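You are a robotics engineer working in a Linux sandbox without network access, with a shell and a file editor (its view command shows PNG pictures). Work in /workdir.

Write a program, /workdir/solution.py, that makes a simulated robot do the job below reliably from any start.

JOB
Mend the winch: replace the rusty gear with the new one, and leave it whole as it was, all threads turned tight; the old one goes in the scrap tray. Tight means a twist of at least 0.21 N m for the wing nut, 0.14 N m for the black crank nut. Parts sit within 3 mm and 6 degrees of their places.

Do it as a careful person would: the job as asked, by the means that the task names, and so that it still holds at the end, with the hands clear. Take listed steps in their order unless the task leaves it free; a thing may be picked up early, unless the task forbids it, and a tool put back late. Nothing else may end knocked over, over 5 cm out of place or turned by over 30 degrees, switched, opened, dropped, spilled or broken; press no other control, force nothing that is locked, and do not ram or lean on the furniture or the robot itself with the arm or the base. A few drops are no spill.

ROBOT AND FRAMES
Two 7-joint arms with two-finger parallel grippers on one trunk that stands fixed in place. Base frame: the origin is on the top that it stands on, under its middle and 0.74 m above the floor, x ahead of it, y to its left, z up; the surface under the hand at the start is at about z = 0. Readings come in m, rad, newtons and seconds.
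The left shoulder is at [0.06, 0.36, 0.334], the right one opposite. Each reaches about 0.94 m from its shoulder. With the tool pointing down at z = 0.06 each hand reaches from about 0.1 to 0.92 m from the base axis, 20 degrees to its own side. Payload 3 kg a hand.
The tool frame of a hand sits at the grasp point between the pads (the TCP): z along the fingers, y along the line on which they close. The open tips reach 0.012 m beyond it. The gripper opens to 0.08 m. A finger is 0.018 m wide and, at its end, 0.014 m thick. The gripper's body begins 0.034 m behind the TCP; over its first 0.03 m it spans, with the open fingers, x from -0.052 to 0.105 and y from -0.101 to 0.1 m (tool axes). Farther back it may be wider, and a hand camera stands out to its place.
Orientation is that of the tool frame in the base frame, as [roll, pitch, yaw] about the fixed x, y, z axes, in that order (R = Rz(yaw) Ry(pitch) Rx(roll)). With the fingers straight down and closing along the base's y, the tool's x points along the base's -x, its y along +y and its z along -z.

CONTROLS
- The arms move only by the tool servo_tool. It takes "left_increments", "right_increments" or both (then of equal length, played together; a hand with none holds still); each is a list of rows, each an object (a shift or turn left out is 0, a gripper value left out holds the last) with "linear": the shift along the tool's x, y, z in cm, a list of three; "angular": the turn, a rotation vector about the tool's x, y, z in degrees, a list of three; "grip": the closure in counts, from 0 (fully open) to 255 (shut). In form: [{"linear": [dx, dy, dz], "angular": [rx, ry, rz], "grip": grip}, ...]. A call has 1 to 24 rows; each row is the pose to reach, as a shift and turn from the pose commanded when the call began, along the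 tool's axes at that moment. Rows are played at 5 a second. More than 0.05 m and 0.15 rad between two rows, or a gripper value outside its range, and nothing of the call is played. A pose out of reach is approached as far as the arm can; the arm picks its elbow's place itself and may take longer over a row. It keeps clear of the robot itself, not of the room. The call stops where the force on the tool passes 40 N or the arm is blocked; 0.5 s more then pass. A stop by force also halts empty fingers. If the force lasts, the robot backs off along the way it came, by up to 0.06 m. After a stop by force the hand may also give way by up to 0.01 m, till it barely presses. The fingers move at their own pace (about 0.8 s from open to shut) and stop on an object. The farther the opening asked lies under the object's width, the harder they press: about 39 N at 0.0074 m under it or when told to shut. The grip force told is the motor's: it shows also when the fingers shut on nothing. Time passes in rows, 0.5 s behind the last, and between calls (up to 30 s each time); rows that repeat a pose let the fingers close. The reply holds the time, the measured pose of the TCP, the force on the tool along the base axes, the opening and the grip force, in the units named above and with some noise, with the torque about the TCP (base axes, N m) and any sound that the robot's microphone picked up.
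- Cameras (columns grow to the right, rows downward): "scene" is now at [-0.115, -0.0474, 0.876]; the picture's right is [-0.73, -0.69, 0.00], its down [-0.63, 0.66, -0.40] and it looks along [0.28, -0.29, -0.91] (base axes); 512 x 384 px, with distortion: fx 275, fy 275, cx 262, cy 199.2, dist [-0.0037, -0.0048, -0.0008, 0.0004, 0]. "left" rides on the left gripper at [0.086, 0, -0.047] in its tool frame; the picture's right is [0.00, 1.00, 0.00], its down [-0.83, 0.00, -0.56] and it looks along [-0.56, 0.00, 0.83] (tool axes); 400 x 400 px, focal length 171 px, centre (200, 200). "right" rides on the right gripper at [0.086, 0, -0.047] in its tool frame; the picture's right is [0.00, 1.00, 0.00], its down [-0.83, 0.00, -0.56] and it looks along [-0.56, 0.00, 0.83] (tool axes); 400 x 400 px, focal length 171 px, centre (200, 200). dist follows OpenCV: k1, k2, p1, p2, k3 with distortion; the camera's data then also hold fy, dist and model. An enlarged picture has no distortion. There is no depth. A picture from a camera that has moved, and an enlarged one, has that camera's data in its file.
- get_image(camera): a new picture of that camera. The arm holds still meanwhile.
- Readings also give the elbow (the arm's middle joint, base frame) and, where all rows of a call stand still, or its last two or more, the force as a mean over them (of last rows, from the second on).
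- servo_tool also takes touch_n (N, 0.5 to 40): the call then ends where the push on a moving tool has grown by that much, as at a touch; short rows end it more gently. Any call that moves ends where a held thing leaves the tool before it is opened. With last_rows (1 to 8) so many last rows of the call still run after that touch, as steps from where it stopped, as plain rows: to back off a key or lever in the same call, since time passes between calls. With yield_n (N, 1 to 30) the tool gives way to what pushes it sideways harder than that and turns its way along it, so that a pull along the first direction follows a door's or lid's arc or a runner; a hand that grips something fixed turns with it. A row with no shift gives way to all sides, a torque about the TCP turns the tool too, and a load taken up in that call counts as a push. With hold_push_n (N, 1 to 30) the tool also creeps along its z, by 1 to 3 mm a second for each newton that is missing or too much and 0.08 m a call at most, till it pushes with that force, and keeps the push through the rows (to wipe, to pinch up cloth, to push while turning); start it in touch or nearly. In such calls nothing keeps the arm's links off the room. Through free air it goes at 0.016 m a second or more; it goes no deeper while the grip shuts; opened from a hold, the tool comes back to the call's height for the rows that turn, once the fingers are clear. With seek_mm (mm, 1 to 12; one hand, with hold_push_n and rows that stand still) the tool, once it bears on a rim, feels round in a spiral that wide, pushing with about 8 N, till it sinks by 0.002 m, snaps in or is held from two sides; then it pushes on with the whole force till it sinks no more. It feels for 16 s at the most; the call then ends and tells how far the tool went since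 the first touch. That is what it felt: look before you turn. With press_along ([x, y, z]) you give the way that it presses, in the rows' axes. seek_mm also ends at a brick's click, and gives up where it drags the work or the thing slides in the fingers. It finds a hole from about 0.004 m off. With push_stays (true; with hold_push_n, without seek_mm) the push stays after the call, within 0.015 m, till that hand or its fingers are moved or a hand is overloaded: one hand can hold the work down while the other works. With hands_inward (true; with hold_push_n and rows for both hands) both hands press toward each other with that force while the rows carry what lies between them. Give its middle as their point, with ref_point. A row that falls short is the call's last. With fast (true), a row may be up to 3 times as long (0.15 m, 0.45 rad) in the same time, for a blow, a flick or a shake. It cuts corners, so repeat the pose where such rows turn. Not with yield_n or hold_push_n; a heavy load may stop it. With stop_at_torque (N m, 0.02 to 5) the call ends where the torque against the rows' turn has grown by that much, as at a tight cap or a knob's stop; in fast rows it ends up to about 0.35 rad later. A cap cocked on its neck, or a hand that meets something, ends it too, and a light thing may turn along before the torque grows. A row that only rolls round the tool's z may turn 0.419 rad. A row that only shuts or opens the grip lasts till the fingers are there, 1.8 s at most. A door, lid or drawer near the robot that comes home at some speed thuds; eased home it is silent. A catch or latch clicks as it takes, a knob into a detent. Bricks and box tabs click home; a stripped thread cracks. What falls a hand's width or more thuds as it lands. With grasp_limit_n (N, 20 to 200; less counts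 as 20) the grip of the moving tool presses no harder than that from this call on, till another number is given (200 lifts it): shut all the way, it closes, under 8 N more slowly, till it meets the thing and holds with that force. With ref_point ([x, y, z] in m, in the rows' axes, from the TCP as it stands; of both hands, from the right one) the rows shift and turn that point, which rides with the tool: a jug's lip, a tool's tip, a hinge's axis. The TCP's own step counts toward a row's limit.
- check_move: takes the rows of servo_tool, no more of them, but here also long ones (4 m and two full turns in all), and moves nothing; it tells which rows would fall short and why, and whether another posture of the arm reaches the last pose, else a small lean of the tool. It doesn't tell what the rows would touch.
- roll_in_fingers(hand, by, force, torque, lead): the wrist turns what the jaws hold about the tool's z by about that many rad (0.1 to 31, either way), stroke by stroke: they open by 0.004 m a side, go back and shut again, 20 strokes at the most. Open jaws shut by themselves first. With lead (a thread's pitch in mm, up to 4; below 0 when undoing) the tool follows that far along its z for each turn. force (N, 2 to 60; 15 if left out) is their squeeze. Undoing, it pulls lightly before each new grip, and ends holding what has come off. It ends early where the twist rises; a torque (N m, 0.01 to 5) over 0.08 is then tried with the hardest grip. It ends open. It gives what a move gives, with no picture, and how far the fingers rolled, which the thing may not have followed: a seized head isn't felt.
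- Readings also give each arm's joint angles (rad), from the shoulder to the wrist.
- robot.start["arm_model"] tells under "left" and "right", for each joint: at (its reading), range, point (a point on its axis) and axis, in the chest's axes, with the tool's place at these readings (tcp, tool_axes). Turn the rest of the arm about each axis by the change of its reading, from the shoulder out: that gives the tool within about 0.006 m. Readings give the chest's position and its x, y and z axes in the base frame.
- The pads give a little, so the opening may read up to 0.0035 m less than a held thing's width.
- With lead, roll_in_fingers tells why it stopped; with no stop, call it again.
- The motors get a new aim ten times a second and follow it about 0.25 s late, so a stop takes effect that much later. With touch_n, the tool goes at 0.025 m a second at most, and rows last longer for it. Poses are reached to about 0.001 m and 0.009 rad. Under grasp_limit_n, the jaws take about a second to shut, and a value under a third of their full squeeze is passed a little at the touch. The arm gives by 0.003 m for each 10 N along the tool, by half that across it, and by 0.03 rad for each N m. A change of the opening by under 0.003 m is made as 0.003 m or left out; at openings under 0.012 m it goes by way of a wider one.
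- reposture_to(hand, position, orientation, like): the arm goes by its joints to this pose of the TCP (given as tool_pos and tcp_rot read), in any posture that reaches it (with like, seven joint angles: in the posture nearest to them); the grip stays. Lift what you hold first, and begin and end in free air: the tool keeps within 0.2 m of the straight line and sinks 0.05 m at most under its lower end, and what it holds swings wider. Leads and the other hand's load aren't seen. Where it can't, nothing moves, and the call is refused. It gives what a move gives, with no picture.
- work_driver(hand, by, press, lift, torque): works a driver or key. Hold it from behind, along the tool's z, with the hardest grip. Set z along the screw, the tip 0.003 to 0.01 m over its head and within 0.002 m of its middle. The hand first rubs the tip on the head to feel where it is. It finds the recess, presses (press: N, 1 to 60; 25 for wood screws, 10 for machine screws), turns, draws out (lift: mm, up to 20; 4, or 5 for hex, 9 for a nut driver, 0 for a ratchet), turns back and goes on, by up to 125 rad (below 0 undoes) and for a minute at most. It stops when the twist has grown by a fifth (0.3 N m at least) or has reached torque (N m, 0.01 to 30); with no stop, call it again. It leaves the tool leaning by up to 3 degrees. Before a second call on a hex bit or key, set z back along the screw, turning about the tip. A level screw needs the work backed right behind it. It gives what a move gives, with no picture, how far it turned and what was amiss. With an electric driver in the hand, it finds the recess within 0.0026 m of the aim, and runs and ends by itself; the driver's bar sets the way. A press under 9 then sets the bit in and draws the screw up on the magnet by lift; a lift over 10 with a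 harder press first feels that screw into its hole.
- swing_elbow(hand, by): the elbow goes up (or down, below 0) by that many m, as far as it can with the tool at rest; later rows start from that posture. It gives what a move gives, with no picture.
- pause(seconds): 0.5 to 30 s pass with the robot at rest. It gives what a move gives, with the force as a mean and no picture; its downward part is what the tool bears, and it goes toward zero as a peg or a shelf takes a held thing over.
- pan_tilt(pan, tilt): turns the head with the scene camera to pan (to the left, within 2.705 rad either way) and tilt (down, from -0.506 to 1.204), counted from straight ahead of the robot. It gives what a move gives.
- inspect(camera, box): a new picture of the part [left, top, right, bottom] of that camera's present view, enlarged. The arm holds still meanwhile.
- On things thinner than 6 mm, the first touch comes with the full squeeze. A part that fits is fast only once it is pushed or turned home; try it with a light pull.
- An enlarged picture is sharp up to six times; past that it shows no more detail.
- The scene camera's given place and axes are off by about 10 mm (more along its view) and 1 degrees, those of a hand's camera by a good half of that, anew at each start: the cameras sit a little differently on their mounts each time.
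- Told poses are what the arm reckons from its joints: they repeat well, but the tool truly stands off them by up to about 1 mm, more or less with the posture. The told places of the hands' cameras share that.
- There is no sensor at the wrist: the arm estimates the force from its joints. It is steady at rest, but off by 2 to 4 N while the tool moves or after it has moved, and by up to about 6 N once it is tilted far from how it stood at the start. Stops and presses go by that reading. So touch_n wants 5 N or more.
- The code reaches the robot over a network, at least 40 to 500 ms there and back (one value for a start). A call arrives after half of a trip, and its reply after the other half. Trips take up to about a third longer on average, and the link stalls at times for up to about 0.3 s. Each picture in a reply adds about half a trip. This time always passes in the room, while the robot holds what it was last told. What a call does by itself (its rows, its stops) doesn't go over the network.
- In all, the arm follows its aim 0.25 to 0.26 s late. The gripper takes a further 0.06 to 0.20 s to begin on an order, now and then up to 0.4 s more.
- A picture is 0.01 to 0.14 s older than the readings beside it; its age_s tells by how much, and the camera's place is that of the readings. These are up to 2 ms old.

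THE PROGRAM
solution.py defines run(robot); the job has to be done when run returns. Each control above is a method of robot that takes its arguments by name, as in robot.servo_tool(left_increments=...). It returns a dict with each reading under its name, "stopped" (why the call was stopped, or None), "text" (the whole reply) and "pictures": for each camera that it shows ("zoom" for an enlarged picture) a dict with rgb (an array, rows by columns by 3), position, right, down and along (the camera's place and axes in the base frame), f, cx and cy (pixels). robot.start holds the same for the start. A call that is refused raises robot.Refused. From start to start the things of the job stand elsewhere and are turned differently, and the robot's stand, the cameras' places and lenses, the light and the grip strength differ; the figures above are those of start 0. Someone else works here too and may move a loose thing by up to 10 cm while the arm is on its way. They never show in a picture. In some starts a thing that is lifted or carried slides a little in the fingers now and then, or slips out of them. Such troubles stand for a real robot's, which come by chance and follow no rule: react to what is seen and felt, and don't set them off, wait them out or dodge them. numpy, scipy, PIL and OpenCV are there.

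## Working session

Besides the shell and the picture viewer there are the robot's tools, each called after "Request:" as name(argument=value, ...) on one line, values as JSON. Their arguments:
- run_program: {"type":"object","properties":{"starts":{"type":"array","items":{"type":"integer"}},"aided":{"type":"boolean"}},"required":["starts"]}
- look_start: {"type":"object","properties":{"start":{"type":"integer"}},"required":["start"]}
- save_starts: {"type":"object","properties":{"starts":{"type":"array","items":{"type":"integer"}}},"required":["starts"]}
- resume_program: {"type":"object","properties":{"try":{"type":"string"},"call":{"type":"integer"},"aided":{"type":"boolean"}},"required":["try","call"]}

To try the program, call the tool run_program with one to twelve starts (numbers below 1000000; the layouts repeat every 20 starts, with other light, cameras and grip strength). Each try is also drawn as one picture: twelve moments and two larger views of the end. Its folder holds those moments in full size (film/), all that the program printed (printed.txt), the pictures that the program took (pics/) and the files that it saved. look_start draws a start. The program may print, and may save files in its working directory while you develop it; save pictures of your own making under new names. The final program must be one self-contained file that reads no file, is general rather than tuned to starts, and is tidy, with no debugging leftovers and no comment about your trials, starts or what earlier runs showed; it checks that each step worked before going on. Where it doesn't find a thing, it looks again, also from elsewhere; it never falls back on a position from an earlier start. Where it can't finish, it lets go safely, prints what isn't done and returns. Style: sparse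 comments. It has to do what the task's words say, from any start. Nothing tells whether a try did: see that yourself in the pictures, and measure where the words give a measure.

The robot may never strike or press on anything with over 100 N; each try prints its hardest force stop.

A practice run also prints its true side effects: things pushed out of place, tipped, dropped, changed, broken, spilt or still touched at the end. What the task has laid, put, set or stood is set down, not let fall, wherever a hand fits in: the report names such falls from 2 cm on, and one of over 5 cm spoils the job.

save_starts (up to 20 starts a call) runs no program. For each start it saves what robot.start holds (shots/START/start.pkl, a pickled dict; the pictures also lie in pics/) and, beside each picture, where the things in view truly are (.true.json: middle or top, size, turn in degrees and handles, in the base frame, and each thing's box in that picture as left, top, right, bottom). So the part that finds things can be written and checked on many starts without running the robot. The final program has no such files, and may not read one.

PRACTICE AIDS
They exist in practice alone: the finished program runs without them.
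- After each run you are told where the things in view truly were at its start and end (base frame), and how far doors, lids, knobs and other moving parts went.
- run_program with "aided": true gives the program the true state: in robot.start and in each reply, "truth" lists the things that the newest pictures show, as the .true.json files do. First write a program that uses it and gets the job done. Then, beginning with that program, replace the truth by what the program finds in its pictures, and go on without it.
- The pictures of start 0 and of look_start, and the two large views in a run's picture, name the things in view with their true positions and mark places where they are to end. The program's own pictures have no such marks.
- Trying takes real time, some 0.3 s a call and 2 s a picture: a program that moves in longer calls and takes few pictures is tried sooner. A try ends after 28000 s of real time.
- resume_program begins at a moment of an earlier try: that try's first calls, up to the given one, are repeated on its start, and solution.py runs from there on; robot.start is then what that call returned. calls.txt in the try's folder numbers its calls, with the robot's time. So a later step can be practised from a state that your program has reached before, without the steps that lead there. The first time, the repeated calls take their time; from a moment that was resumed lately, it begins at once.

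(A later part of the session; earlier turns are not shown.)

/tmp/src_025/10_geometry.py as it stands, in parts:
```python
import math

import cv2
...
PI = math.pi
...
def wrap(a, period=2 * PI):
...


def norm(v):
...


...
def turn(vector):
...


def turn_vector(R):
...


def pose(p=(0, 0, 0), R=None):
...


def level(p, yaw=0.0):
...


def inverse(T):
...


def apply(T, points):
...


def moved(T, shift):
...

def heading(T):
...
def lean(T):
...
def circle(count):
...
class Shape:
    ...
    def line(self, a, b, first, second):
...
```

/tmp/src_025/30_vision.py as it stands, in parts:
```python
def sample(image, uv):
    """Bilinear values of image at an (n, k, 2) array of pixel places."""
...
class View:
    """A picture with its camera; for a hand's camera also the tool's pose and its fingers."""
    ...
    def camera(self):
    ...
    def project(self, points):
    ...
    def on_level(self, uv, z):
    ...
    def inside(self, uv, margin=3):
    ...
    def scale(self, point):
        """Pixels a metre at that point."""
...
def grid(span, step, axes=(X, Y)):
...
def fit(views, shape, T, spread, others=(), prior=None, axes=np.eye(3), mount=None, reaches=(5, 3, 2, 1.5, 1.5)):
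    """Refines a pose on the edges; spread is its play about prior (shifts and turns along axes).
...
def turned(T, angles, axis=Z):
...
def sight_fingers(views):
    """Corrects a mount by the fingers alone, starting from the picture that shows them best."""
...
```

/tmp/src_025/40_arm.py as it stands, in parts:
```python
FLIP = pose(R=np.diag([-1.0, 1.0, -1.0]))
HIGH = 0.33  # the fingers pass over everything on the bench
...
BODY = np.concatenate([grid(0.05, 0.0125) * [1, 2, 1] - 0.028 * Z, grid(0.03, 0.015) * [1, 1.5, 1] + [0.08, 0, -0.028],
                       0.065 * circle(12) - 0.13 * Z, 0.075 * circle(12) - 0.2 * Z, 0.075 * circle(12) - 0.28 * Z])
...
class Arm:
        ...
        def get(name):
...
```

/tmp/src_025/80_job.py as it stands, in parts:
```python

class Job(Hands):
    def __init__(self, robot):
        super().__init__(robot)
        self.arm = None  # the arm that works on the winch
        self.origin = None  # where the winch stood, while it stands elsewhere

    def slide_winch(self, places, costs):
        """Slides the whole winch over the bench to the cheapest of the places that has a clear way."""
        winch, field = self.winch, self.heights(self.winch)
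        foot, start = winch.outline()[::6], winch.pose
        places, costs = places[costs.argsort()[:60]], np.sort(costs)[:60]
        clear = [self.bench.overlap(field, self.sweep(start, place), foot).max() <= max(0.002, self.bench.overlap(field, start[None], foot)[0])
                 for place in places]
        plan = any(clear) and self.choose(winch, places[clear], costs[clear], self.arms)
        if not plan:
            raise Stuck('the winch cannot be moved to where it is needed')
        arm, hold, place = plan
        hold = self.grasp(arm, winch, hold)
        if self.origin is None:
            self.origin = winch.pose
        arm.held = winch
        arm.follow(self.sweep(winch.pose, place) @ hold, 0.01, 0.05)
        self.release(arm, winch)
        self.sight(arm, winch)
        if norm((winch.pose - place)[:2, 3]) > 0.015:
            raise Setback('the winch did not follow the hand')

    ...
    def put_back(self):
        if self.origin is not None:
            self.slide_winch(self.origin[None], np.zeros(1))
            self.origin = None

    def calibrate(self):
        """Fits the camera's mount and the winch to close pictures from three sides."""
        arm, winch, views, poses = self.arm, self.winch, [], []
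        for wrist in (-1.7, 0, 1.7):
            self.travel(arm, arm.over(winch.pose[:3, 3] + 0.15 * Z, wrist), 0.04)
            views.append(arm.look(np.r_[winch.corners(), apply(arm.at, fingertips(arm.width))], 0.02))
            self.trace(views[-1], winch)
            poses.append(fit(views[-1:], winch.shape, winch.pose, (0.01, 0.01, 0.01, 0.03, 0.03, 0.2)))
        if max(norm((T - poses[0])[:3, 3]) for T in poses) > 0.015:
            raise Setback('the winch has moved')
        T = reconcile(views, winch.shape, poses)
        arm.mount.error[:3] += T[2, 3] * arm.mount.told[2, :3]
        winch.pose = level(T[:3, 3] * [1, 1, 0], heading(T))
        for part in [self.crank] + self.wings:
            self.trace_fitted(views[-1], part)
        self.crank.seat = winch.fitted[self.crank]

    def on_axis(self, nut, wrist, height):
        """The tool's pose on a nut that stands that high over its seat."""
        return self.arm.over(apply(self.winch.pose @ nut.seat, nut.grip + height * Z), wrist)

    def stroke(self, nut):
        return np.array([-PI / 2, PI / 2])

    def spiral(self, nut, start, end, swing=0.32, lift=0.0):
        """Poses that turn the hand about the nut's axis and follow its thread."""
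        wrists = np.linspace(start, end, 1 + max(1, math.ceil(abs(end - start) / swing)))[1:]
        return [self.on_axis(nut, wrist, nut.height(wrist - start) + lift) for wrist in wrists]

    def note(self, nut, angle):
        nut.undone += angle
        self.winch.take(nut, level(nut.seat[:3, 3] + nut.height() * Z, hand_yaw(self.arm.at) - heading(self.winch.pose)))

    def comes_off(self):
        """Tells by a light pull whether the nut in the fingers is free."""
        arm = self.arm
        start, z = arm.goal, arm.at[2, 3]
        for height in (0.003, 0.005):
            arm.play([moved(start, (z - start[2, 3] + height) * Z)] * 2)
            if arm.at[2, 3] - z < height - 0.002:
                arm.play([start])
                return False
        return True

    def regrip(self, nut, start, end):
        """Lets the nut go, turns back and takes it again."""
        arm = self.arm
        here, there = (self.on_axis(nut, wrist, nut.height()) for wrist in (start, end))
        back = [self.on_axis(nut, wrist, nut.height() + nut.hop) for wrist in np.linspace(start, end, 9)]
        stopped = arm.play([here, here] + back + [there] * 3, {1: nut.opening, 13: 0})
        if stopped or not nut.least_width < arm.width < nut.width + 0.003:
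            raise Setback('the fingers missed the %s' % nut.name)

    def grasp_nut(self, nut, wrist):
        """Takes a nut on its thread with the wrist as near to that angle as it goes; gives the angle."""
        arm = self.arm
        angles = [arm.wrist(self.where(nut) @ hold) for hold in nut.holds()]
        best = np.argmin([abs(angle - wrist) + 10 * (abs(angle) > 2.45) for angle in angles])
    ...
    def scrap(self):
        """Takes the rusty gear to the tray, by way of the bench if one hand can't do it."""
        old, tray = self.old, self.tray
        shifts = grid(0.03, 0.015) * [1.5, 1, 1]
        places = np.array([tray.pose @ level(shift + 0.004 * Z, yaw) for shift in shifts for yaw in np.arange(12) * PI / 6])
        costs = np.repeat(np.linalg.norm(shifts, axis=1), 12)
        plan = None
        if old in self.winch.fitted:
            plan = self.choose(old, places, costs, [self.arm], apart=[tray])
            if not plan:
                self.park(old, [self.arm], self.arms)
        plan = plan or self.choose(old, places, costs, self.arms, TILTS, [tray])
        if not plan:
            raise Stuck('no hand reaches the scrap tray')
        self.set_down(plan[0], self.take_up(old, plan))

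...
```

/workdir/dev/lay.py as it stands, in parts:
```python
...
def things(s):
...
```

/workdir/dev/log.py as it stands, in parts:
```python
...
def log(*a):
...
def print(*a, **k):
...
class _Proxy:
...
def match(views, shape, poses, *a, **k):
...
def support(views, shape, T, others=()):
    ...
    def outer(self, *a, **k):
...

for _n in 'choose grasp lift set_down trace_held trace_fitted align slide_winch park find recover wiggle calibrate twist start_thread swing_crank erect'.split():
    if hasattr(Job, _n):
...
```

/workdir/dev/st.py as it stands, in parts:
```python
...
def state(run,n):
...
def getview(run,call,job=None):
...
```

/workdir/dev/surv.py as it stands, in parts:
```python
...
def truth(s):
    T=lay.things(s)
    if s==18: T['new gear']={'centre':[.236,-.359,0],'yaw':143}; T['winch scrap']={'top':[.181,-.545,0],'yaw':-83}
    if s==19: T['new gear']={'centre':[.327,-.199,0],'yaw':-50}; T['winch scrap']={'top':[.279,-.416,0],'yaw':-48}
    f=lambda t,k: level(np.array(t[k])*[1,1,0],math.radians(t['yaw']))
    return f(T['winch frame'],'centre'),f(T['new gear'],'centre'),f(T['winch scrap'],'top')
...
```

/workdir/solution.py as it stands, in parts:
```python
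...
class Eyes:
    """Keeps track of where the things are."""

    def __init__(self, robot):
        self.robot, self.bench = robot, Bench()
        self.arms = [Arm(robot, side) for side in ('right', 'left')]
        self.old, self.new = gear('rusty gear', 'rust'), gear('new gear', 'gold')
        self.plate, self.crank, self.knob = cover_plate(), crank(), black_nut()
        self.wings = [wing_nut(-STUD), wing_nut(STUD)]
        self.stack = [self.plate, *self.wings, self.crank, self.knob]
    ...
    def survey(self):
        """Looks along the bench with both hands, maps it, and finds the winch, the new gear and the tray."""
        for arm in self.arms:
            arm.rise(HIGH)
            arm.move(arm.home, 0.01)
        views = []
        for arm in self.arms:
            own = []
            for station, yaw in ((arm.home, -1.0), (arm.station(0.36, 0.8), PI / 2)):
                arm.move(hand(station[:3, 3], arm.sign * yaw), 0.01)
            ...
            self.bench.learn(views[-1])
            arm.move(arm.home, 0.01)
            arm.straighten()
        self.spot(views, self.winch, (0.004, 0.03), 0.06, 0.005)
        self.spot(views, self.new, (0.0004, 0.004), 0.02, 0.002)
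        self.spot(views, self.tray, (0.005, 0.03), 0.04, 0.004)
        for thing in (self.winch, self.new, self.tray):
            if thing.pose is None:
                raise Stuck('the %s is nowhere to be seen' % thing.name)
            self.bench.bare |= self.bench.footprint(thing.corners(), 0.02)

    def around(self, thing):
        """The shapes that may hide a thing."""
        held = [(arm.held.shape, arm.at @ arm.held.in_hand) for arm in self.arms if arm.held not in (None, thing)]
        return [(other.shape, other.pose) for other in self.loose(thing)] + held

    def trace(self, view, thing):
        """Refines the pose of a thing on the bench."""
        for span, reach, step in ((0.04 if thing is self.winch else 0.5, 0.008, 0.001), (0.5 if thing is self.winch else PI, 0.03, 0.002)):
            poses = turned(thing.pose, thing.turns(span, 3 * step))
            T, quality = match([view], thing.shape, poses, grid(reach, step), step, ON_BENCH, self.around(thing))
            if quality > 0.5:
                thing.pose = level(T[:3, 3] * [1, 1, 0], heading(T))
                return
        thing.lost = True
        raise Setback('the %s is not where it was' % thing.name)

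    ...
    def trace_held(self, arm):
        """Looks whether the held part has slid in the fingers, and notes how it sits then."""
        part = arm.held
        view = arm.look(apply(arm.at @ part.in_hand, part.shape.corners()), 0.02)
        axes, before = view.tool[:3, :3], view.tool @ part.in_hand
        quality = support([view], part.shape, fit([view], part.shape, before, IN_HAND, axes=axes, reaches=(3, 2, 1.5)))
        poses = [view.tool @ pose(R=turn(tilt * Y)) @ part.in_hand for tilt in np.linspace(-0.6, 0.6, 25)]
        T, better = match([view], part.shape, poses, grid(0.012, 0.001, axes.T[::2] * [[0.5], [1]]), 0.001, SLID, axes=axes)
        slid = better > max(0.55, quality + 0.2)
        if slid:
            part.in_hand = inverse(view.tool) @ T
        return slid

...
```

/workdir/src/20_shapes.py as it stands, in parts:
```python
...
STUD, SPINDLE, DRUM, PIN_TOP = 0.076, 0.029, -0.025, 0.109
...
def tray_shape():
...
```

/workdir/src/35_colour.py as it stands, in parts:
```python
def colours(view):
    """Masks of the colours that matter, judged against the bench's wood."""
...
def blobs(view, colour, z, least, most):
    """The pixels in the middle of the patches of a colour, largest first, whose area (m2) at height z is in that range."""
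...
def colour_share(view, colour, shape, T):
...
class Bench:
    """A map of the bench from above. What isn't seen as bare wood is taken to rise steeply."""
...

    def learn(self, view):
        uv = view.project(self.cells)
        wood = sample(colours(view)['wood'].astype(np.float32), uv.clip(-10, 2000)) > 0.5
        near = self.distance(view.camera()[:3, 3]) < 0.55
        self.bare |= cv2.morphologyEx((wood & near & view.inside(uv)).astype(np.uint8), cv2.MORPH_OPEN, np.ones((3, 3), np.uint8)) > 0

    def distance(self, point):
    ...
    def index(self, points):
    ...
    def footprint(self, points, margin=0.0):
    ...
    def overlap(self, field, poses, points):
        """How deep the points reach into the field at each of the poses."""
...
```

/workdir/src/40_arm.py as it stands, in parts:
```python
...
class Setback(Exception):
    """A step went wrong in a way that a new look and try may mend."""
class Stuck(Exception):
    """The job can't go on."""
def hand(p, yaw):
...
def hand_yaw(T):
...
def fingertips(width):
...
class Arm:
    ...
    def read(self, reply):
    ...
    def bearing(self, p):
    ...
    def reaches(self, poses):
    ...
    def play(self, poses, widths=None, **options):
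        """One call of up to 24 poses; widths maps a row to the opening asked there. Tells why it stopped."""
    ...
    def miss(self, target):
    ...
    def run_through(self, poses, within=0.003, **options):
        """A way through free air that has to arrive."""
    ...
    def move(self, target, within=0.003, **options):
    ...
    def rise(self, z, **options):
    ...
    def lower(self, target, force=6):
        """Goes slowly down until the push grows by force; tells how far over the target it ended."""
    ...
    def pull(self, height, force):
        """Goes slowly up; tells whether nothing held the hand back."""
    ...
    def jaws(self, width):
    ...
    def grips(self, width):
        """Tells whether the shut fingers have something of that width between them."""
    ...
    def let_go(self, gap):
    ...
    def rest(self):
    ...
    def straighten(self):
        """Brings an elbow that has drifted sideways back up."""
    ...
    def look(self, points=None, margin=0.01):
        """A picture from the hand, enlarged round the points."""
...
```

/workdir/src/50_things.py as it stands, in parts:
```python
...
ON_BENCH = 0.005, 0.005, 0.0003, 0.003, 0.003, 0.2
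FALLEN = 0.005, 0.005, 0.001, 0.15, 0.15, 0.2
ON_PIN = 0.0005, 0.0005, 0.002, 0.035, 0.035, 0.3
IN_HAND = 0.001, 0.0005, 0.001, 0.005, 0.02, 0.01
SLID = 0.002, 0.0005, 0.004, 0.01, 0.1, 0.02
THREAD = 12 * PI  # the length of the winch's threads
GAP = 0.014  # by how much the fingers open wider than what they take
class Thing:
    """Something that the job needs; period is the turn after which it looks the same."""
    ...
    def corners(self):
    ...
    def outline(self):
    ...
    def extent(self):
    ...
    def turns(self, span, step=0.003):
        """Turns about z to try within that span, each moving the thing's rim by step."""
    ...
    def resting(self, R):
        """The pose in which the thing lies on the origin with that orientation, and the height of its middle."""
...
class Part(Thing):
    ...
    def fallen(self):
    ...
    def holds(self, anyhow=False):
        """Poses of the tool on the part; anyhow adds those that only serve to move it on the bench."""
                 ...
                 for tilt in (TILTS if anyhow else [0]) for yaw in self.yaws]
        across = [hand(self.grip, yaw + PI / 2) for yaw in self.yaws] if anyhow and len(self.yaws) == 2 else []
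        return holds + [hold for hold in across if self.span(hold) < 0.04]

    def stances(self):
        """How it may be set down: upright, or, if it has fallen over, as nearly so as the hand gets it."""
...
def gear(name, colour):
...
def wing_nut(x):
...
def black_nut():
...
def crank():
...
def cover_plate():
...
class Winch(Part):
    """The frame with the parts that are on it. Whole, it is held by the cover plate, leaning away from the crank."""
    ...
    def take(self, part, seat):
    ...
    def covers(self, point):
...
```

```bash
cd /workdir; python3 - <<'E'
s=open('src/50_things.py').read()
s=s.replace('''        across = [hand(self.grip, yaw + PI / 2) for yaw in self.yaws] if anyhow and len(self.yaws) == 2 else []
        return holds + [hold for hold in across if self.span(hold) < 0.04]
''','''        if anyhow and len(self.yaws) == 2:
            holds += [hand(self.grip, yaw + PI / 2) for yaw in self.yaws]
        return [hold for hold in holds if 0 < self.span(hold) < 0.06]
''')
open('src/50_things.py','w').write(s)
E
cat > src/60_eyes.py <<'E'


SEEN = 0.47  # the least support of a thing that is where it is thought to be


class Eyes:
    """Keeps track of where the things are."""

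    def __init__(self, robot):
        self.robot, self.bench = robot, Bench()
        self.arms = [Arm(robot, side) for side in ('right', 'left')]
        self.old, self.new = gear('rusty gear', 'rust'), gear('new gear', 'gold')
        self.plate, self.crank, self.knob = cover_plate(), crank(), black_nut()
        self.wings = [wing_nut(-STUD), wing_nut(STUD)]
        self.stack = [self.plate, *self.wings, self.crank, self.knob]
        self.winch = Winch([self.old] + self.stack)
        self.tray = Thing('scrap tray', tray_shape(), 'red', PI)
        self.origin = None  # where the winch belongs

    def where(self, thing):
        return self.winch.pose @ self.winch.fitted[thing] if thing in self.winch.fitted else thing.pose

    def loose(self, *apart):
        held = [arm.held for arm in self.arms]
        return [thing for thing in [self.winch, self.tray, self.old, self.new] + self.stack
                if thing.pose is not None and thing not in [*held, *apart]]

    def heights(self, *apart, margin=0.015):
        return self.bench.heights([(thing.shape, thing.pose) for thing in self.loose(*apart) if not thing.lost], margin)

    def around(self, thing):
        """The shapes that may hide a thing."""
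        held = [(arm.held.shape, arm.at @ arm.held.in_hand) for arm in self.arms if arm.held not in (None, thing)]
        return [(other.shape, other.pose) for other in self.loose(thing) if not other.lost] + held

    def patches(self, view, thing):
        """Where a picture shows the thing's colour, at the height of its middle."""
        z, area = thing.resting(np.eye(3))[1], thing.extent() ** 2
        return [view.on_level(uv, z) for uv in blobs(view, thing.colour, z, 0.1 * area, 3.5 * area)]

    def identify(self, views, thing, point, falls=(), floors=(0,)):
        """The pose that best explains what is seen toward a point, and how well (0 if it isn't the thing)."""
        best, step, others = (0, None), thing.extent() / 25, self.around(thing)
        for fall, floor in itertools.product([0 * Z, *falls], floors):
            T, z = thing.resting(turn(fall))
            middle = views[0].on_level(views[0].project(point), floor + z) - z * Z
            if len(floors) == 1 or (floor > 0) == self.winch.covers(middle):
                poses = [level(middle, yaw) @ T for yaw in np.arange(0, 2 * PI if fall.any() else thing.period + 0.01, 0.1)]
                T, quality = match(views, thing.shape, poses, grid(12 * step, step), step, FALLEN if fall.any() else ON_BENCH, others)
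                share = np.mean([colour_share(view, thing.colour, thing.shape, T) for view in views])
                twin = any(other.name == thing.name and norm((self.where(other) - T)[:2, 3]) < 0.015
                           for other in self.loose(thing) + list(self.winch.fitted))
                if quality > max(best[0], 0.4) and share > 0.2 and not twin:
                    best = quality, T
        return best

    def spot(self, views, thing):
        """Looks for a standing thing at each patch of its colour; tells whether it is there."""
        tried, found = [], [(0, None)]
        for point in (point for view in views for point in self.patches(view, thing)):
            near = sorted((view for view in views if view.inside(view.project(point), 10)), key=lambda view: -view.scale(point))[:3]
            if near and all(norm(point - other) > thing.extent() / 4 for other in tried):
                tried.append(point)
                found.append(self.identify(near, thing, point))
        thing.pose = max(found, key=lambda entry: entry[0])[1]
        return thing.pose is not None

    def look_about(self, arm, stations):
        """Wide pictures from high up; a station is a distance and a bearing from the shoulder, and the hand's yaw."""
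        views = []
        for radius, inward, yaw in stations:
            arm.move(hand(arm.station(radius, inward)[:3, 3], arm.sign * yaw), 0.01)
            views.append(arm.look())
        return views

    def survey(self):
        """Looks along the bench with both hands, maps it, and finds the winch, the new gear and the tray."""
        for arm in self.arms:
            arm.rise(HIGH)
            arm.move(arm.home, 0.01)
        views = []
        for arm in self.arms:
            own = self.look_about(arm, [(0.34, -0.15, -1.0), (0.36, 0.8, PI / 2)])
            sight_fingers(own + [View(self.robot.start['pictures'][arm.side], arm.mount, self.robot.start[arm.side + '_width'])])
            self.bench.learn(*own)
            outward = max(angle for angle in (0.15, 0.5, 0.8)
                          if angle < 0.2 or self.bench.is_bare(arm.station(0.35, -angle)[:3, 3] - 0.13 * arm.sign * Y))
            arm.home = arm.station(0.35, -outward)
            views += own + self.look_about(arm, [(0.35, -outward, 1.3)])
            self.bench.learn(views[-1])
            arm.move(arm.home, 0.01)
            arm.straighten()
        for thing in (self.winch, self.new, self.tray):
            for arm, station in itertools.product(self.arms, [(0.4, 0.4, -0.5), (0.4, 1.0, 0.5), (0.33, 0.1, 1.5)]):
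                if self.spot(views, thing):
                    break
                views += self.look_about(arm, [station])
                arm.move(arm.home, 0.01)
            if thing.pose is None:
                raise Stuck('the %s is nowhere to be seen' % thing.name)
            self.bench.bare |= self.bench.footprint(thing.corners(), 0.02)
        self.origin = self.winch.pose

    def trace(self, view, thing):
        """Refines the pose of a thing on the bench."""
        standing = lean(thing.pose) < 0.1 and thing.pose[2, 3] < 0.002
        for span, reach, step in ((0.04 if thing is self.winch else 0.3, 0.008, 0.001), (0.5, 0.024, 0.002)):
            poses = turned(thing.pose, thing.turns(span, 3 * step))
            T, quality = match([view], thing.shape, poses, grid(reach, step), step, ON_BENCH if standing else FALLEN, self.around(thing))
            if quality > SEEN + 5 * (reach - 0.008):
                thing.pose = level(T[:3, 3] * [1, 1, 0], heading(T)) if standing else T
                return
        thing.lost = True
        raise Setback('the %s is not where it was' % thing.name)

    def trace_fitted(self, view, part):
        """Refines the turn and height of a part on the winch; tells whether it is seen there."""
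        winch, seat = self.winch, self.winch.fitted[part]
        winch.give_up(part)
        found = []
        for span, heights in ((0.1, [-0.001, 0, 0.001]), (PI, np.arange(-0.002, 0.032, 0.001) + part.seat[2, 3] - seat[2, 3])):
            poses = turned(part.pose, part.turns(span))
            found.append(match([view], part.shape, poses, np.outer(heights, Z), 0.001, ON_PIN, self.around(part)))
            if found[0][1] > 0.6:
                break
        T, quality = found[-1] if found[-1][1] > found[0][1] + 0.05 else found[0]
        if quality > 0.4:
            z = T[2, 3] if abs(T[2, 3] - seat[2, 3]) > 0.003 else seat[2, 3]
            seat = level(np.r_[seat[:2, 3], z], heading(T) - heading(winch.pose))
        winch.take(part, seat)
        return quality > 0.4

    def trace_held(self, arm):
        """Looks whether the held part has slid in the fingers, and notes how it sits then."""
        part = arm.held
        view = arm.look(apply(arm.at @ part.in_hand, part.shape.corners()), 0.02)
        axes, before = view.tool[:3, :3], view.tool @ part.in_hand
        quality = support([view], part.shape, fit([view], part.shape, before, IN_HAND, axes=axes, reaches=(3, 2, 1.5)))
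        poses = [view.tool @ pose(R=turn(tilt * Y)) @ part.in_hand for tilt in np.linspace(-0.6, 0.6, 25)]
        T, better = match([view], part.shape, poses, grid(0.012, 0.001, axes.T[::2] * [[0.5], [1]]), 0.001, SLID, axes=axes)
        slid = better > max(0.55, quality + 0.2)
        if slid:
            part.in_hand = inverse(view.tool) @ T
        return slid

    def sight(self, arm, thing):
        """A close look at a thing that is about to be touched, or has just been."""
        fitted = thing in self.winch.fitted
        whole = self.winch if fitted else thing
        view = arm.look(whole.corners(), 0.025)
        self.trace(view, whole)
        if fitted and not self.trace_fitted(view, thing):
            self.winch.give_up(thing)
            thing.lost = True
            raise Setback('the %s is not on the winch' % thing.name)

    def on_seat(self, arm, part):
        """Looks whether a lost part has dropped onto its pin."""
        last = part.pose
        if norm((self.winch.pose @ part.seat - last)[:2, 3]) > 0.04:
            return False
        view = arm.look(self.winch.corners(), 0.025)
        self.trace(view, self.winch)
        self.winch.take(part, level(part.seat[:3, 3], heading(last) - heading(self.winch.pose)))
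        seen = self.trace_fitted(view, part)
        if not seen:
            self.winch.give_up(part)
            part.pose, part.lost = last, True
        return seen

    def on_bench(self, arm, thing, reach):
        """Looks closely at each patch of a lost thing's colour within that reach of its last place."""
        last = thing.pose[:3, 3] * [1, 1, 0]
        wide = arm.look(last + reach * circle(8), thing.extent())
        points = sorted((p for p in self.patches(wide, thing) + [last] if norm(p - last) < reach + thing.extent()), key=lambda p: norm(p - last))
        floors = (0, 0.009, 0.058) if thing.falls else (0,)
        best = 0, None
        for point in points[:6]:
            found = self.identify([arm.look(point[None], 2 * thing.extent())], thing, point, thing.falls, floors)
            best = max(best, found, key=lambda entry: entry[0])
            if best[0] > 0.7:
                break
        if best[0] > SEEN + 0.05:
            if thing is self.winch:
                self.origin = best[1] @ inverse(thing.pose) @ self.origin
            thing.pose, thing.lost = best[1], False
            self.bench.bare |= self.bench.footprint(thing.corners(), 0.01)
        return not thing.lost
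E
python3 - <<'E'
s=open('/workdir/src/35_colour.py').read()
s=s.replace('''    def learn(self, view):
        uv = view.project(self.cells)
        wood = sample(colours(view)['wood'].astype(np.float32), uv.clip(-10, 2000)) > 0.5
        near = self.distance(view.camera()[:3, 3]) < 0.55
        self.bare |= cv2.morphologyEx((wood & near & view.inside(uv)).astype(np.uint8), cv2.MORPH_OPEN, np.ones((3, 3), np.uint8)) > 0
''','''    def learn(self, *views):
        for view in views:
            uv = view.project(self.cells)
            wood = sample(colours(view)['wood'].astype(np.float32), uv.clip(-10, 2000)) > 0.5
            near = self.distance(view.camera()[:3, 3]) < 0.55
            self.bare |= cv2.morphologyEx((wood & near & view.inside(uv)).astype(np.uint8), cv2.MORPH_OPEN, np.ones((3, 3), np.uint8)) > 0

    def is_bare(self, point):
        return self.bare[self.distance(point) < 0.05].mean() > 0.8
''')
open('/workdir/src/35_colour.py','w').write(s)
s=open('/workdir/src/10_geometry.py').read()
s=s.replace("import math\n","import itertools\nimport math\n",1)
open('/workdir/src/10_geometry.py','w').write(s)
E
cat > src/70_hands.py <<'E'


OVER = 0.135  # empty fingers pass over the loose parts, wherever they are


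class Hands(Eyes):
    """Moves the hands and carries things."""

    def route(self, arm, start, end, field, points):
        """A way that stays low but clears everything; it ends over end if that isn't clear."""
        poses = arm.line(start, end)
        z = poses[:, 2, 3]
        needed = np.maximum(z + self.bench.overlap(field, poses, points) + 0.01, min(z[0], z[-1]))
        needed[[0, -1]] = np.maximum(needed[[0, -1]], z[[0, -1]])
        steps = np.linalg.norm(np.diff(poses[:, :2, 3], axis=0), axis=1) + 0.1 * abs(np.diff(arm.wrist(poses))) + 0.002
        along = np.r_[0, np.cumsum(steps)]
        poses[:, 2, 3] = (needed - abs(along[:, None] - along)).max(1)
        return poses

    def load(self, part, in_hand, width):
        """Points of the hand and of what it holds, in the tool's axes."""
        return np.concatenate([BODY, fingertips(width)] + ([apply(in_hand, part.outline())] if part else []))

    def go(self, arm, target, width=None, within=0.003):
        if not arm.held:
            arm.rise(min(OVER, target[2, 3]))
        points = self.load(arm.held, arm.held and arm.held.in_hand, max(width or 0, arm.width))
        poses = self.route(arm, arm.goal, target, self.heights(), points)
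        arm.rise(poses[0, 2, 3])
        arm.run_through(poses, within, width=width)

    def make_way(self, *arms):
        """Sends the other arms to their places of rest."""
        for arm in self.arms:
            if arm not in arms and arm.miss(arm.home) > 0.02:
                self.go(arm, arm.home, within=0.01)
                arm.straighten()

    def travel(self, arm, target, width=None, within=0.003):
        self.make_way(arm)
        self.go(arm, target, width, within)
        arm.straighten()

    def find(self, thing):
        """Looks for a thing that has slipped or was moved, from several sides and ever farther round."""
        last = thing.pose[:3, 3]
        arm = min(self.arms, key=lambda arm: arm.crowding(last) - 0.1 * (arm.miss(arm.home) > 0.02))
        over = arm.around(np.clip(arm.radius(last), 0.34, 0.7), arm.bearing(last), 0.0)
        for wrist, height, reach in ((0, 0.2, 0.12), (1.6, 0.2, 0.12), (-1.6, 0.2, 0.15), (0.8, 0.3, 0.35), (-0.8, 0.3, 0.35)):
            self.travel(arm, arm.over(over + height * Z, wrist), within=0.01)
            if thing in [self.old, self.new] + self.stack and self.on_seat(arm, thing) or self.on_bench(arm, thing, reach):
                return
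        raise Stuck('the %s is lost' % thing.name)

    def choose(self, part, places, costs, arms, anyhow=False, seats=False):
        """The easiest arm, hold and place to carry a part to, or None. Seats on the winch are known to have room."""
        holder = [arm for arm in self.arms if arm.held is part]
        source = holder[0].goal @ part.in_hand if holder else self.where(part)
        field, near, options = self.heights(part), self.heights(part, margin=0.005), []
        for hold in [inverse(part.in_hand)] if holder else part.holds(anyhow):
            opening = part.span(hold) + GAP
            start, ends = source @ hold, places @ hold
            blocked = 0 if holder or part in self.winch.fitted else max(
                0, self.bench.overlap(field, start[None], BODY)[0], self.bench.overlap(near, start[None], fingertips(opening))[0])
            crowded = self.bench.overlap(field, ends, self.load(part, inverse(hold), opening)).clip(0) * (not seats)
            for arm in holder or arms:
                strain = arm.strain(ends) + (0 if holder else arm.strain(start))
                total = costs + 3 * strain + 10 * (blocked + crowded) + 0.2 * lean(hold @ FLIP)
                total += 0.02 * (abs(arm.wrist(start)) + abs(arm.wrist(ends)))
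                options += [(total[k], strain[k], arm, hold, places[k]) for k in total.argsort()[:2] if blocked + crowded[k] < 0.003]
        for _, strain, arm, hold, place in sorted(options, key=lambda option: option[0])[:25]:
            if strain < 0.005 or strain < 0.2 and self.feasible(arm, part, source, hold, place):
                return arm, hold, place
        return None

    def feasible(self, arm, part, source, hold, place):
        self.make_way(arm)
        start, end, width = source @ hold, place @ hold, part.span(hold)
        first = self.route(arm, arm.goal, start, self.heights(), self.load(None, None, width + GAP))
        second = self.route(arm, start, end, self.heights(part), self.load(part, inverse(hold), width))
        return arm.reaches([*first[::5], start, *second[::5], end, moved(end, 0.04 * Z)])

    def spots(self, part, arms):
        """Places on the bench within easy reach of these arms, and what it costs to use each."""
        cells = self.bench.cells[::4, ::4]

        def distance(T):
            return np.linalg.norm(cells - T[:3, 3] * [1, 1, 0], axis=-1)

        crowding = sum(arm.crowding(cells) for arm in arms)
        cost = distance(self.where(part)) + 10 * crowding + 2 * (0.21 - distance(self.tray.pose)).clip(0)
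        cost += 2 * (0.17 - distance(self.winch.pose)).clip(0)
        free = (self.heights(part, margin=0.04)[::4, ::4] < 0) & (crowding < 0.01)
        best = cost[free].argsort()[:250]
        options = [(level(p, k * PI / 6) @ stance, value + lean(stance))
                   for stance in part.stances() for p, value in zip(cells[free][best], cost[free][best]) for k in range(12)]
        if not options:
            raise Stuck('there is no room on the bench for the %s' % part.name)
        return (np.array(column) for column in zip(*options))

    def nearest_hold(self, part, hold, wanted):
        """The same hold on a part that was seen anew, turned by the part's symmetry toward the wanted pose."""
        off = turn_vector((inverse(self.where(part)) @ wanted @ inverse(hold))[:3, :3])[2]
        return level(0 * Z, off - (wrap(off, part.period) if part.period else 0)) @ hold

    def grasp(self, arm, part, hold):
        """Takes a part in the fingers after a look at it; gives the hold that it used."""
        wanted, width = self.where(part) @ hold, part.span(hold)
        self.travel(arm, moved(wanted, max(0.03, OVER - wanted[2, 3]) * Z), width + GAP)
        while True:
            self.sight(arm, part)
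            hold = self.nearest_hold(part, hold, wanted)
            target = self.where(part) @ hold
            gap = max((arm.goal - target)[2, 3], 0.025)
            arm.move(moved(target, gap * Z))
            if gap < 0.06:
                break
            arm.move(moved(target, 0.025 * Z))
        if arm.lower(target, 8) > 0.002:
            raise Setback('the fingers came down on something beside the %s' % part.name)
        arm.jaws(0)
        if not arm.grips(width):
            raise Setback('the fingers missed the %s' % part.name)
        off = inverse(arm.at) @ target
        part.in_hand = pose(off[:3, 3] * [1, 0, 1], turn(turn_vector(off[:3, :3]) * Y)) @ inverse(hold)
        return hold

    def lift(self, arm, part):
        """Draws a grasped part straight up until it is clear; one that sticks is put back."""
        start, seat = arm.goal, self.winch.fitted.get(part)
        if seat is not None:
            self.winch.give_up(part)
        arm.held = part
        depth = self.bench.overlap(self.heights(margin=0.01), arm.goal[None], apply(part.in_hand, part.outline()))[0]
        if not arm.pull(max(depth, 0) + 0.012, 12):
            arm.lower(start)
            self.release(arm)
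            if seat is None:
                part.lost = True
            else:
                self.winch.take(part, seat)
            raise Setback('the %s is stuck' % part.name)

    def set_down(self, arm, place):
        part = arm.held
        self.travel(arm, moved(place, 0.015 * Z) @ inverse(part.in_hand))
        self.trace_held(arm)
        target = place @ inverse(part.in_hand)
        arm.move(moved(target, max((arm.goal @ part.in_hand - place)[2, 3], 0.01) * Z))
        if (arm.goal - target)[2, 3] > 0.03:
            arm.move(moved(target, 0.02 * Z))
        if arm.lower(moved(target, -0.008 * Z)) > 0.016:
            self.bench.bare &= self.bench.distance(place[:3, 3]) > 0.03
            raise Setback('the %s met something before it stood' % part.name)
        self.release(arm)
        if lean(place) > 0.1:
            part.lost = True
            raise Setback('the %s has to be looked at again' % part.name)
        part.pose = level(np.r_[part.pose[:2, 3], place[2, 3]], heading(part.pose))
        self.sight(arm, part)

    def release(self, arm):
        arm.let_go(GAP)
        arm.rise(arm.goal[2, 3] + 0.03)

    def take_up(self, part, plan):
        """Lifts a part as planned, unless it is in the hand; gives the place, as the hold now needs it."""
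        arm, hold, place = plan
        if arm.held is not part:
            place = place @ hold @ inverse(self.grasp(arm, part, hold))
            self.lift(arm, part)
        return place

    def park(self, part, arms, users, anyhow=False):
        """Carries a part with one of the arms to a free place that the users reach."""
        plan = self.choose(part, *self.spots(part, users), arms, anyhow)
        if not plan:
            raise Stuck('there is no way to put the %s aside' % part.name)
        self.set_down(plan[0], self.take_up(part, plan))
E
python3 - <<'E'
s=open('/workdir/src/80_job.py').read()
a=s.index('    def on_axis(')
head=s[:a]
head=head.replace("        self.origin = None  # where the winch stood, while it stands elsewhere\n","")
head=head.replace('''        if self.origin is None:
            self.origin = winch.pose
''','').replace("self.release(arm, winch)","self.release(arm)")
head=head.replace('''        if self.origin is not None:
            self.slide_winch(self.origin[None], np.zeros(1))
            self.origin = None
''','''        off = inverse(self.origin) @ self.winch.pose
        if norm(off[:2, 3]) > 0.025 or abs(heading(off)) > 0.3:
            self.slide_winch(self.origin[None], np.zeros(1))
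''')
body='''    def on_axis(self, nut, wrist, height):
        """The tool's pose on a nut that stands that high over its seat."""
        return self.arm.over(apply(self.winch.pose @ nut.seat, nut.grip + height * Z), wrist)

    def spiral(self, nut, start, end, swing, lift=0.0):
        """Poses that turn the hand about the nut's axis and follow its thread."""
        wrists = np.linspace(start, end, 1 + min(24, max(1, math.ceil(abs(end - start) / swing))))[1:]
        return [self.on_axis(nut, wrist, nut.height(wrist - start) + lift) for wrist in wrists]

    def note(self, nut, angle, wrist):
        nut.undone += angle
        seat = inverse(self.winch.pose) @ self.on_axis(nut, wrist, nut.height()) @ inverse(hand(nut.grip, 0))
        self.winch.take(nut, seat)

    def turn_nut(self, nut, start, end, swing=0.32):
        """Turns a nut with the fingers as they are; gives the wrist's angle reached, and whether the twist stopped it."""
        arm = self.arm
        lead = math.copysign(nut.play * (arm.width > nut.width + 0.005), end - start)
        stopped = arm.play(self.spiral(nut, arm.wrist(arm.goal), end + lead, swing), **({'stop_at_torque': 0.45} if end < start else {}))
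        reached = np.clip(arm.wrist(arm.goal) - lead, min(start, end), max(start, end))
        self.note(nut, reached - start, reached)
        if stopped and 'torque' not in stopped:
            raise Setback('the hand was stopped on the %s' % nut.name)
        return reached, bool(stopped)

    def regrip(self, nut, start, end):
        """Lets the nut go, turns back and takes it again for driving."""
        arm, height = self.arm, nut.height()
        rows = [(wrist, 0) for wrist in np.linspace(arm.wrist(arm.goal), start, 3)[1:]]
        rows += [(wrist, nut.hop) for wrist in np.linspace(start, end, 9)]
        rows += [(end, share * nut.hop) for share in (0.6, 0.3, 0, 0)]
        poses = [self.on_axis(nut, wrist, height + above) for wrist, above in rows]
        stopped = arm.play(poses, {1: nut.opening, len(rows) - 1: nut.driving})
        if stopped or (arm.at - arm.goal)[2, 3] > 0.002 or not (nut.driving or arm.grips(nut.width)):
            raise Setback('the fingers missed the %s' % nut.name)

    def comes_off(self):
        """Tells by a light pull whether the nut in the fingers is free."""
        arm = self.arm
        start, z = arm.goal, arm.at[2, 3]
        for height in (0.003, 0.005):
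            arm.play([moved(start, (z - start[2, 3] + height) * Z)] * 2)
            if arm.at[2, 3] - z < height - 0.002:
                arm.play([start])
                return False
        return True

    def grasp_nut(self, nut, wrist):
        """Takes a nut on its thread with the wrist as near to that angle as it goes; gives the angle."""
        arm, holds = self.arm, nut.holds()
        angles = [arm.wrist(self.where(nut) @ hold) for hold in holds]
        self.grasp(arm, nut, holds[np.argmin([abs(angle - wrist) + 10 * (abs(angle) > 2.4) for angle in angles])])
        return arm.wrist(arm.at)

    def unscrew(self, nut):
        """Runs a nut up its thread, and keeps hold of it for the last turn."""
        arm = self.arm
        wrist = self.grasp_nut(nut, -STROKE)
        while nut.undone < 2 * THREAD:
            self.turn_nut(nut, wrist, STROKE)
            if nut.undone > 0.9 * THREAD and arm.grips(nut.width) and self.comes_off():
                nut.in_hand = inverse(hand(nut.grip, 0))
                return self.lift(arm, nut)
            if nut.driving and nut.undone + PI > 0.9 * THREAD:
                arm.jaws(nut.opening + 0.005)
                wrist = self.grasp_nut(nut, -STROKE)
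            else:
                wrist = -STROKE
                self.regrip(nut, STROKE, wrist)
        raise Stuck('the %s does not come off' % nut.name)

    def take_off(self, part):
        if isinstance(part, Nut) and part in self.winch.fitted:
            self.unscrew(part)
        if part in self.winch.fitted or self.arm.held:
            self.park(part, [self.arm], [self.arm])

    def in_tray(self, part):
        return part in self.loose() and (abs(apply(inverse(self.tray.pose) @ part.pose, part.shape.corners()))[:, :2] < [0.078, 0.063]).all()

    def tray_plan(self, arms, anyhow):
        shifts = grid(0.03, 0.015) * [1.5, 1, 1]
        places = np.array([self.tray.pose @ level(shift + 0.003 * Z, yaw) for shift in shifts for yaw in np.arange(12) * PI / 6])
        return self.choose(self.old, places, np.repeat(np.linalg.norm(shifts, axis=1), 12), arms, anyhow)

    def scrap(self):
        """Takes the rusty gear to the tray, by way of the bench if one hand can't do it."""
        old, tray = self.old, self.tray
        if self.in_tray(old):
            return
        plan = self.tray_plan([self.arm], False)
        if not plan and (old in self.winch.fitted or self.arm.held):
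            self.park(old, [self.arm], self.arms)
        plan = plan or self.tray_plan(self.arms, True)
        if not plan:
            self.park(old, self.arms, self.arms, True)
            raise Setback('the scrap tray is hard to reach')
        arm, place = plan[0], inverse(tray.pose) @ self.take_up(old, plan)
        self.travel(arm, moved(tray.pose @ place, 0.05 * Z) @ inverse(old.in_hand))
        self.trace(arm.look(tray.corners(), 0.025), tray)
        self.set_down(arm, tray.pose @ place)
        if not self.in_tray(old):
            raise Setback('the rusty gear is not in the tray')

    def fetch(self, part, seats):
        """Picks a part up; gives the one of these seats that suits the wrist best."""
        places = np.array([self.winch.pose @ seat for seat in seats])
        plan = not part.fallen() and self.choose(part, places, np.zeros(len(places)), [self.arm], seats=True)
        if not plan:
            self.park(part, self.arms, [self.arm] if self.arm.crowding(self.where(part)[:3, 3]) < 0.01 else self.arms, True)
            raise Setback('the %s had to be moved first' % part.name)
        return inverse(self.winch.pose) @ self.take_up(part, plan)

    def align(self, part, seat, height):
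        """Brings the held part that high over its seat, after a look at both."""
        arm, winch = self.arm, self.winch

        def over(above):
            return winch.pose @ moved(seat, (height + above) * Z) @ inverse(part.in_hand)

        aside = 0.1 * winch.pose[:3, 1] * (part is self.plate)  # the plate would hide the winch
        self.travel(arm, min((moved(over(0.022), sign * aside) for sign in (-1, 1)), key=lambda T: arm.strain(T) + 0.1 * T[0, 3]))
        self.trace(arm.look(winch.corners(), 0.025), winch)
        self.go(arm, over(0.022))
        if self.trace_held(arm):
            arm.move(over(0.022))
        if max(arm.lower(over(0.01)), arm.lower(over(0))) > 0.003:
            self.start_over(part, 'met something over the winch')

    def start_over(self, part, reason):
        """Takes the held part back to the bench, to be gripped afresh."""
        self.lift(self.arm, part)
        self.park(part, [self.arm], [self.arm])
        raise Setback('the %s %s' % (part.name, reason))

    def wiggle(self, part, size):
        """Under a light push, shifts and turns the held part a little every way."""
        arm = self.arm
        middle = arm.goal @ part.in_hand
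        sizes = size * np.sin(np.linspace(0.3, PI, 24))
        arm.play([middle @ level(a * np.array([math.cos(1.1 * k), math.sin(1.1 * k), 0]), a / part.lever * math.sin(0.68 * k))
                  @ inverse(part.in_hand) for k, a in enumerate(sizes)], hold_push_n=5)
        arm.goal = moved(arm.goal, ((arm.at - arm.goal)[2, 3] - 0.0015) * Z)
        arm.rise(arm.at[2, 3] + 0.001)

    def is_home(self, part):
        return part in self.winch.fitted and (self.winch.fitted[part] - part.seat)[2, 3] < 0.003

    def put_on(self, part):
        arm, winch = self.arm, self.winch
        seat = level(part.seat[:3, 3], heading(self.crank.seat) if part in (self.crank, self.new) else 0)
        if self.is_home(part) and abs(wrap(heading(winch.fitted[part]) - heading(seat), part.period)) < 0.08:
            return
        seat = self.fetch(part, turned(seat, np.arange(0, 6, part.period)))
        self.align(part, seat, PIN_TOP + 0.002 - seat[2, 3])
        home = winch.pose @ seat @ inverse(part.in_hand)
        for size in (0.0006, 0.001, 0.0015, 0.0015, 0.0025, 0):
            if arm.lower(moved(home, -0.004 * Z)) < 0.006:
                break
            if not size:
                self.start_over(part, 'does not go home')
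            self.wiggle(part, size)
        self.release(arm)
        winch.take(part, seat)
        self.sight(arm, part)
        if not self.is_home(part):
            raise Setback('the %s is not home' % part.name)

    def start_thread(self, nut):
        """Sets a nut on its thread and gives it the first half turn."""
        arm = self.arm
        nut.undone = THREAD
        self.fetch(nut, turned(nut.seat, np.arange(0, 6, nut.period or PI / 6)))
        hold = hand(nut.grip, hand_yaw(inverse(nut.in_hand)))
        self.align(nut, inverse(self.winch.pose) @ self.on_axis(nut, STROKE, 0) @ inverse(hold), nut.height() + 0.004)
        skew = inverse(nut.in_hand @ hold)
        lift = arm.lower(self.on_axis(nut, STROKE, 0) @ skew, 5) - nut.height() - 0.001
        arm.play([T @ skew for T in self.spiral(nut, STROKE, STROKE, 1, lift) + self.spiral(nut, STROKE, -STROKE, 0.2, lift)])
        if self.comes_off():
            self.start_over(nut, 'did not catch the thread')
        arm.held = None
        self.note(nut, -2 * STROKE, -STROKE)

    def twist(self, nut):
        """How hard the fingers twist the nut: the change of the wrist's reading as they let go."""
        arm = self.arm
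        arm.rest()
        loaded = arm.twist
        arm.jaws(nut.opening + 0.005)
        arm.rest()
        return loaded - arm.twist

    def screw_on(self, nut):
        """Runs a nut down its thread, and tightens it in small steps until the measured twist is ample."""
        arm, wanted = self.arm, 1.5 * nut.tight
        if nut in self.winch.fitted and nut.undone > THREAD - STROKE:
            self.unscrew(nut)
        if nut in self.winch.fitted:
            wrist = self.grasp_nut(nut, STROKE)
            arm.jaws(nut.driving)
        else:
            self.start_thread(nut)
            wrist = -STROKE
        twist, stopped = 0.0, False
        while nut.undone > -THREAD / 2:
            if wrist < 0.1 - STROKE:
                self.regrip(nut, wrist, wrist + PI)
                wrist += PI
            running = nut.undone > 0.5 and twist < 0.1 and not stopped
            step = nut.undone - 0.3 if running else 0.06 if stopped else 0.05 + 0.8 * (wanted - max(twist, 0))
            wrist, stopped = self.turn_nut(nut, wrist, max(wrist - step, -STROKE - 0.3 * (not running)), 0.32 if running else 0.06)
            if not running and not stopped:
                twist = self.twist(nut)
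                if twist > wanted:
                    break
                arm.jaws(nut.driving)
        else:
            raise Stuck('the %s does not get tight' % nut.name)
        arm.rise(arm.goal[2, 3] + 0.03)
        if nut.undone > THREAD / 3:
            self.unscrew(nut)
            self.start_over(nut, 'jammed on its thread')

    def steps(self):
        """What is to be done, in order: the words for it, the method and its arguments."""
        steps = [('find the things', self.survey), ('make room', self.make_room), ('measure the winch', self.calibrate)]
        steps += [('take the %s off' % part.name, self.take_off, part) for part in self.stack[::-1]]
        steps += [('scrap the rusty gear', self.scrap)]
        steps += [('fit the %s' % part.name, self.screw_on if isinstance(part, Nut) else self.put_on, part) for part in [self.new] + self.stack]
        return steps + [('put the winch back', self.put_back), ('clear the hands', self.make_way)]

    def recover(self):
        """Gets the hands clear, and finds what was lost."""
        for arm in self.arms:
            arm.goal = arm.at
            if arm.held is self.winch or not arm.held and arm.at[2, 3] < OVER:
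                arm.let_go(0.006)
                arm.rise(OVER)
            elif arm.held:
                self.lift(arm, arm.held)
        for thing in self.loose():
            if thing.lost:
                self.find(thing)

    def do(self, step, *parts):
        for attempt in range(6):
            try:
                if attempt:
                    self.recover()
                return step(*parts)
            except (Setback, self.robot.Refused) as trouble:
                print('Trying again:', trouble)
        raise Stuck('too many setbacks')

    def give_up(self):
        """Puts down what the hands hold, and takes them away."""
        for arm in self.arms:
            if arm.held not in (None, self.winch):
                with contextlib.suppress(Setback, Stuck, self.robot.Refused):
                    self.lift(arm, arm.held)
                    self.park(arm.held, [arm], [arm])
            with contextlib.suppress(Setback, self.robot.Refused):
                if arm.held:
                    arm.lower(moved(arm.goal, -arm.goal[2, 3] * Z))
                arm.let_go(GAP)
                arm.rise(HIGH)


def run(robot):
    job = Job(robot)
    steps = job.steps()
    for k, (_, *step) in enumerate(steps):
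        try:
            job.do(*step)
        except Stuck as trouble:
            job.give_up()
            print('Stopped: %s. Not done: %s.' % (trouble, ', '.join(words for words, *_ in steps[k:])))
            return
    print('The winch is mended.')
'''
head=head.replace("\n\nclass Job(Hands):","\n\nSTROKE = PI / 2  # the wrist turns a nut this far to either side of its middle\n\n\nclass Job(Hands):")
open('/workdir/src/80_job.py','w').write(head+body)
s=open('/workdir/src/10_geometry.py').read()
s=s.replace("import itertools\n","import contextlib\nimport itertools\n",1)
open('/workdir/src/10_geometry.py','w').write(s)
s=open('/workdir/dev/log.py').read()
s=s.replace("start_thread swing_crank erect'","start_thread on_seat on_bench start_over give_up'")
open('/workdir/dev/log.py','w').write(s)
E
dev/build.sh dev/log.py
```

```text
1853 solution.py
```

```bash
cd /workdir; python3 - <<'E'
s=open('/workdir/src/60_eyes.py').read()
a=s.index("        for thing in (self.winch, self.new, self.tray):"); b=s.index("            self.bench.bare |= self.bench.footprint(thing.corners(), 0.02)")
s=s[:a]+'''        further = list(itertools.product([(0.33, 0.1, 1.5), (0.4, 1.0, 0.5), (0.4, 0.4, -0.5)], self.arms))
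        for thing in (self.winch, self.new, self.tray):
            while not self.spot(views, thing):
                if not further:
                    raise Stuck('the %s is nowhere to be seen' % thing.name)
                station, arm = further.pop()
                views += self.look_about(arm, [station])
                arm.move(arm.home, 0.01)
'''+s[b:]
open('/workdir/src/60_eyes.py','w').write(s)
s=open('/workdir/src/80_job.py').read()
s=s.replace("        plan = not part.fallen() and self.choose(part, places, np.zeros(len(places)), [self.arm], seats=True)\n        if not plan:",
"        plan = not part.fallen() and self.choose(part, places, np.zeros(len(places)), [self.arm], seats=True)\n        if not plan or plan[0] is not self.arm:")
open('/workdir/src/80_job.py','w').write(s)
E
cat > /tmp/a.py <<'E'
exec(open('/workdir/dev/st.py').read())
import collections
from multiprocessing import Pool
def one(run):
    out=[]
    lines=open('/workdir/runs/%s/log.txt'%run).read().split('\n')
    step=0
    for l in lines:
        if l.startswith('== step'): step=int(l.split()[2]); done=False
        if l.startswith('   >'): ctx=l.split()[1]
        m=re.match(r'  #(\d+) inspect',l)
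        if m: call=int(m[1])
        m=re.match(r'     match n(\d+) \[(.*?)\] yaw (\S+) lean (\S+) q (\S+)',l)
        if m and 4<=step<=9 and ctx=='grasp' and not done:
            done=True
            old=state(run,step); e=Eyes.__new__(Eyes); e.arms=old.arms
            e.old,e.new,e.plate,e.crank,e.knob=gear('rusty gear','rust'),gear('new gear','gold'),cover_plate(),crank(),black_nut()
            e.wings=[wing_nut(-STUD),wing_nut(STUD)]; e.stack=[e.plate,*e.wings,e.crank,e.knob]; e.tray=Thing('t',tray_shape(),'red',PI)
            order=[e.old]+e.stack
            e.winch=Winch(order[:10-step]); e.winch.pose=level(np.array(m[2].split(),float)/1000*[1,1,0],math.radians(float(m[3])))
            v=getview(run,call,old)
            global match
            for part,true in ((order[9-step],1),)+(((order[10-step],0),) if step>4 else ()):
                got=[]
                m0=match
                def spy(*a,**k):
                    r=m0(*a,**k); got.append(r); return r
                match=spy
                e.winch.take(part,part.seat); e.trace_fitted(v,part); match=m0
                T,q=max(got,key=lambda r:r[1])
                out.append((part.name,true,q,colour_share(v,part.colour,part.shape,T),(T[2,3]-part.seat[2,3])*1000))
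    return out
res=collections.defaultdict(list)
for out in Pool(6).map(one,['025_start16','025_start12','025_start10','025_start21','025_start23','025_start5']):
    for n,t,*r in out: res[n,t].append(r)
for k,r in sorted(res.items()): print(k,' '.join('%.2f/%.2f(%.0f)'%tuple(x) for x in r))
E
nproc; time OMP_NUM_THREADS=1 python3 /tmp/a.py
```

```text
2
('black nut', 0) 0.29/0.05(-0) 0.35/0.22(-1) 0.35/0.07(-1) 0.31/0.04(-0) 0.33/0.08(0) 0.34/0.05(0)
('black nut', 1) 0.89/0.94(-0) 0.66/0.96(-0) 0.71/0.96(-1) 0.77/0.77(-0) 0.70/0.95(1) 0.68/0.98(-0)
('cover plate', 0) 0.17/0.24(1) 0.15/0.35(4) 0.20/0.19(12) 0.18/0.30(2) 0.16/0.30(1) 0.16/0.29(1)
('cover plate', 1) 0.71/0.85(0) 0.88/0.86(-0) 0.76/0.85(0) 0.66/0.87(0) 0.77/0.86(0) 0.72/0.86(-0)
('crank', 0) 0.32/0.07(-1) 0.38/0.14(4) 0.30/0.32(-0) 0.31/0.29(4) 0.28/0.09(-1) 0.38/0.11(4)
('crank', 1) 0.60/0.35(-0) 0.69/0.32(-0) 0.64/0.38(1) 0.54/0.46(0) 0.53/0.38(1) 0.48/0.43(-0)
('rusty gear', 1) 0.78/0.74(-0) 0.70/0.77(-0) 0.64/0.73(-1) 0.71/0.70(-0) 0.72/0.84(-0) 0.77/0.77(-0)
('wing nut', 0) 0.37/0.01(-2) 0.18/0.13(-2) 0.00/0.00(-1) 0.29/0.31(-1) 0.46/0.21(8) 0.35/0.39(-2) 0.00/0.00(-1) 0.15/0.12(16) 0.00/0.00(-1) 0.37/0.31(-2) 0.00/0.00(-1) 0.44/0.24(-2)
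('wing nut', 1) 0.88/0.60(1) 0.89/0.70(1) 0.90/0.63(-0) 0.82/0.74(-0) 0.86/0.59(0) 0.92/0.69(-0) 0.83/0.72(0) 0.81/0.78(-0) 0.87/0.60(0) 0.84/0.66(-0) 0.91/0.63(-1) 0.84/0.56(1)
real	0m10.053s
user	0m18.941s
sys	0m0.440s
```

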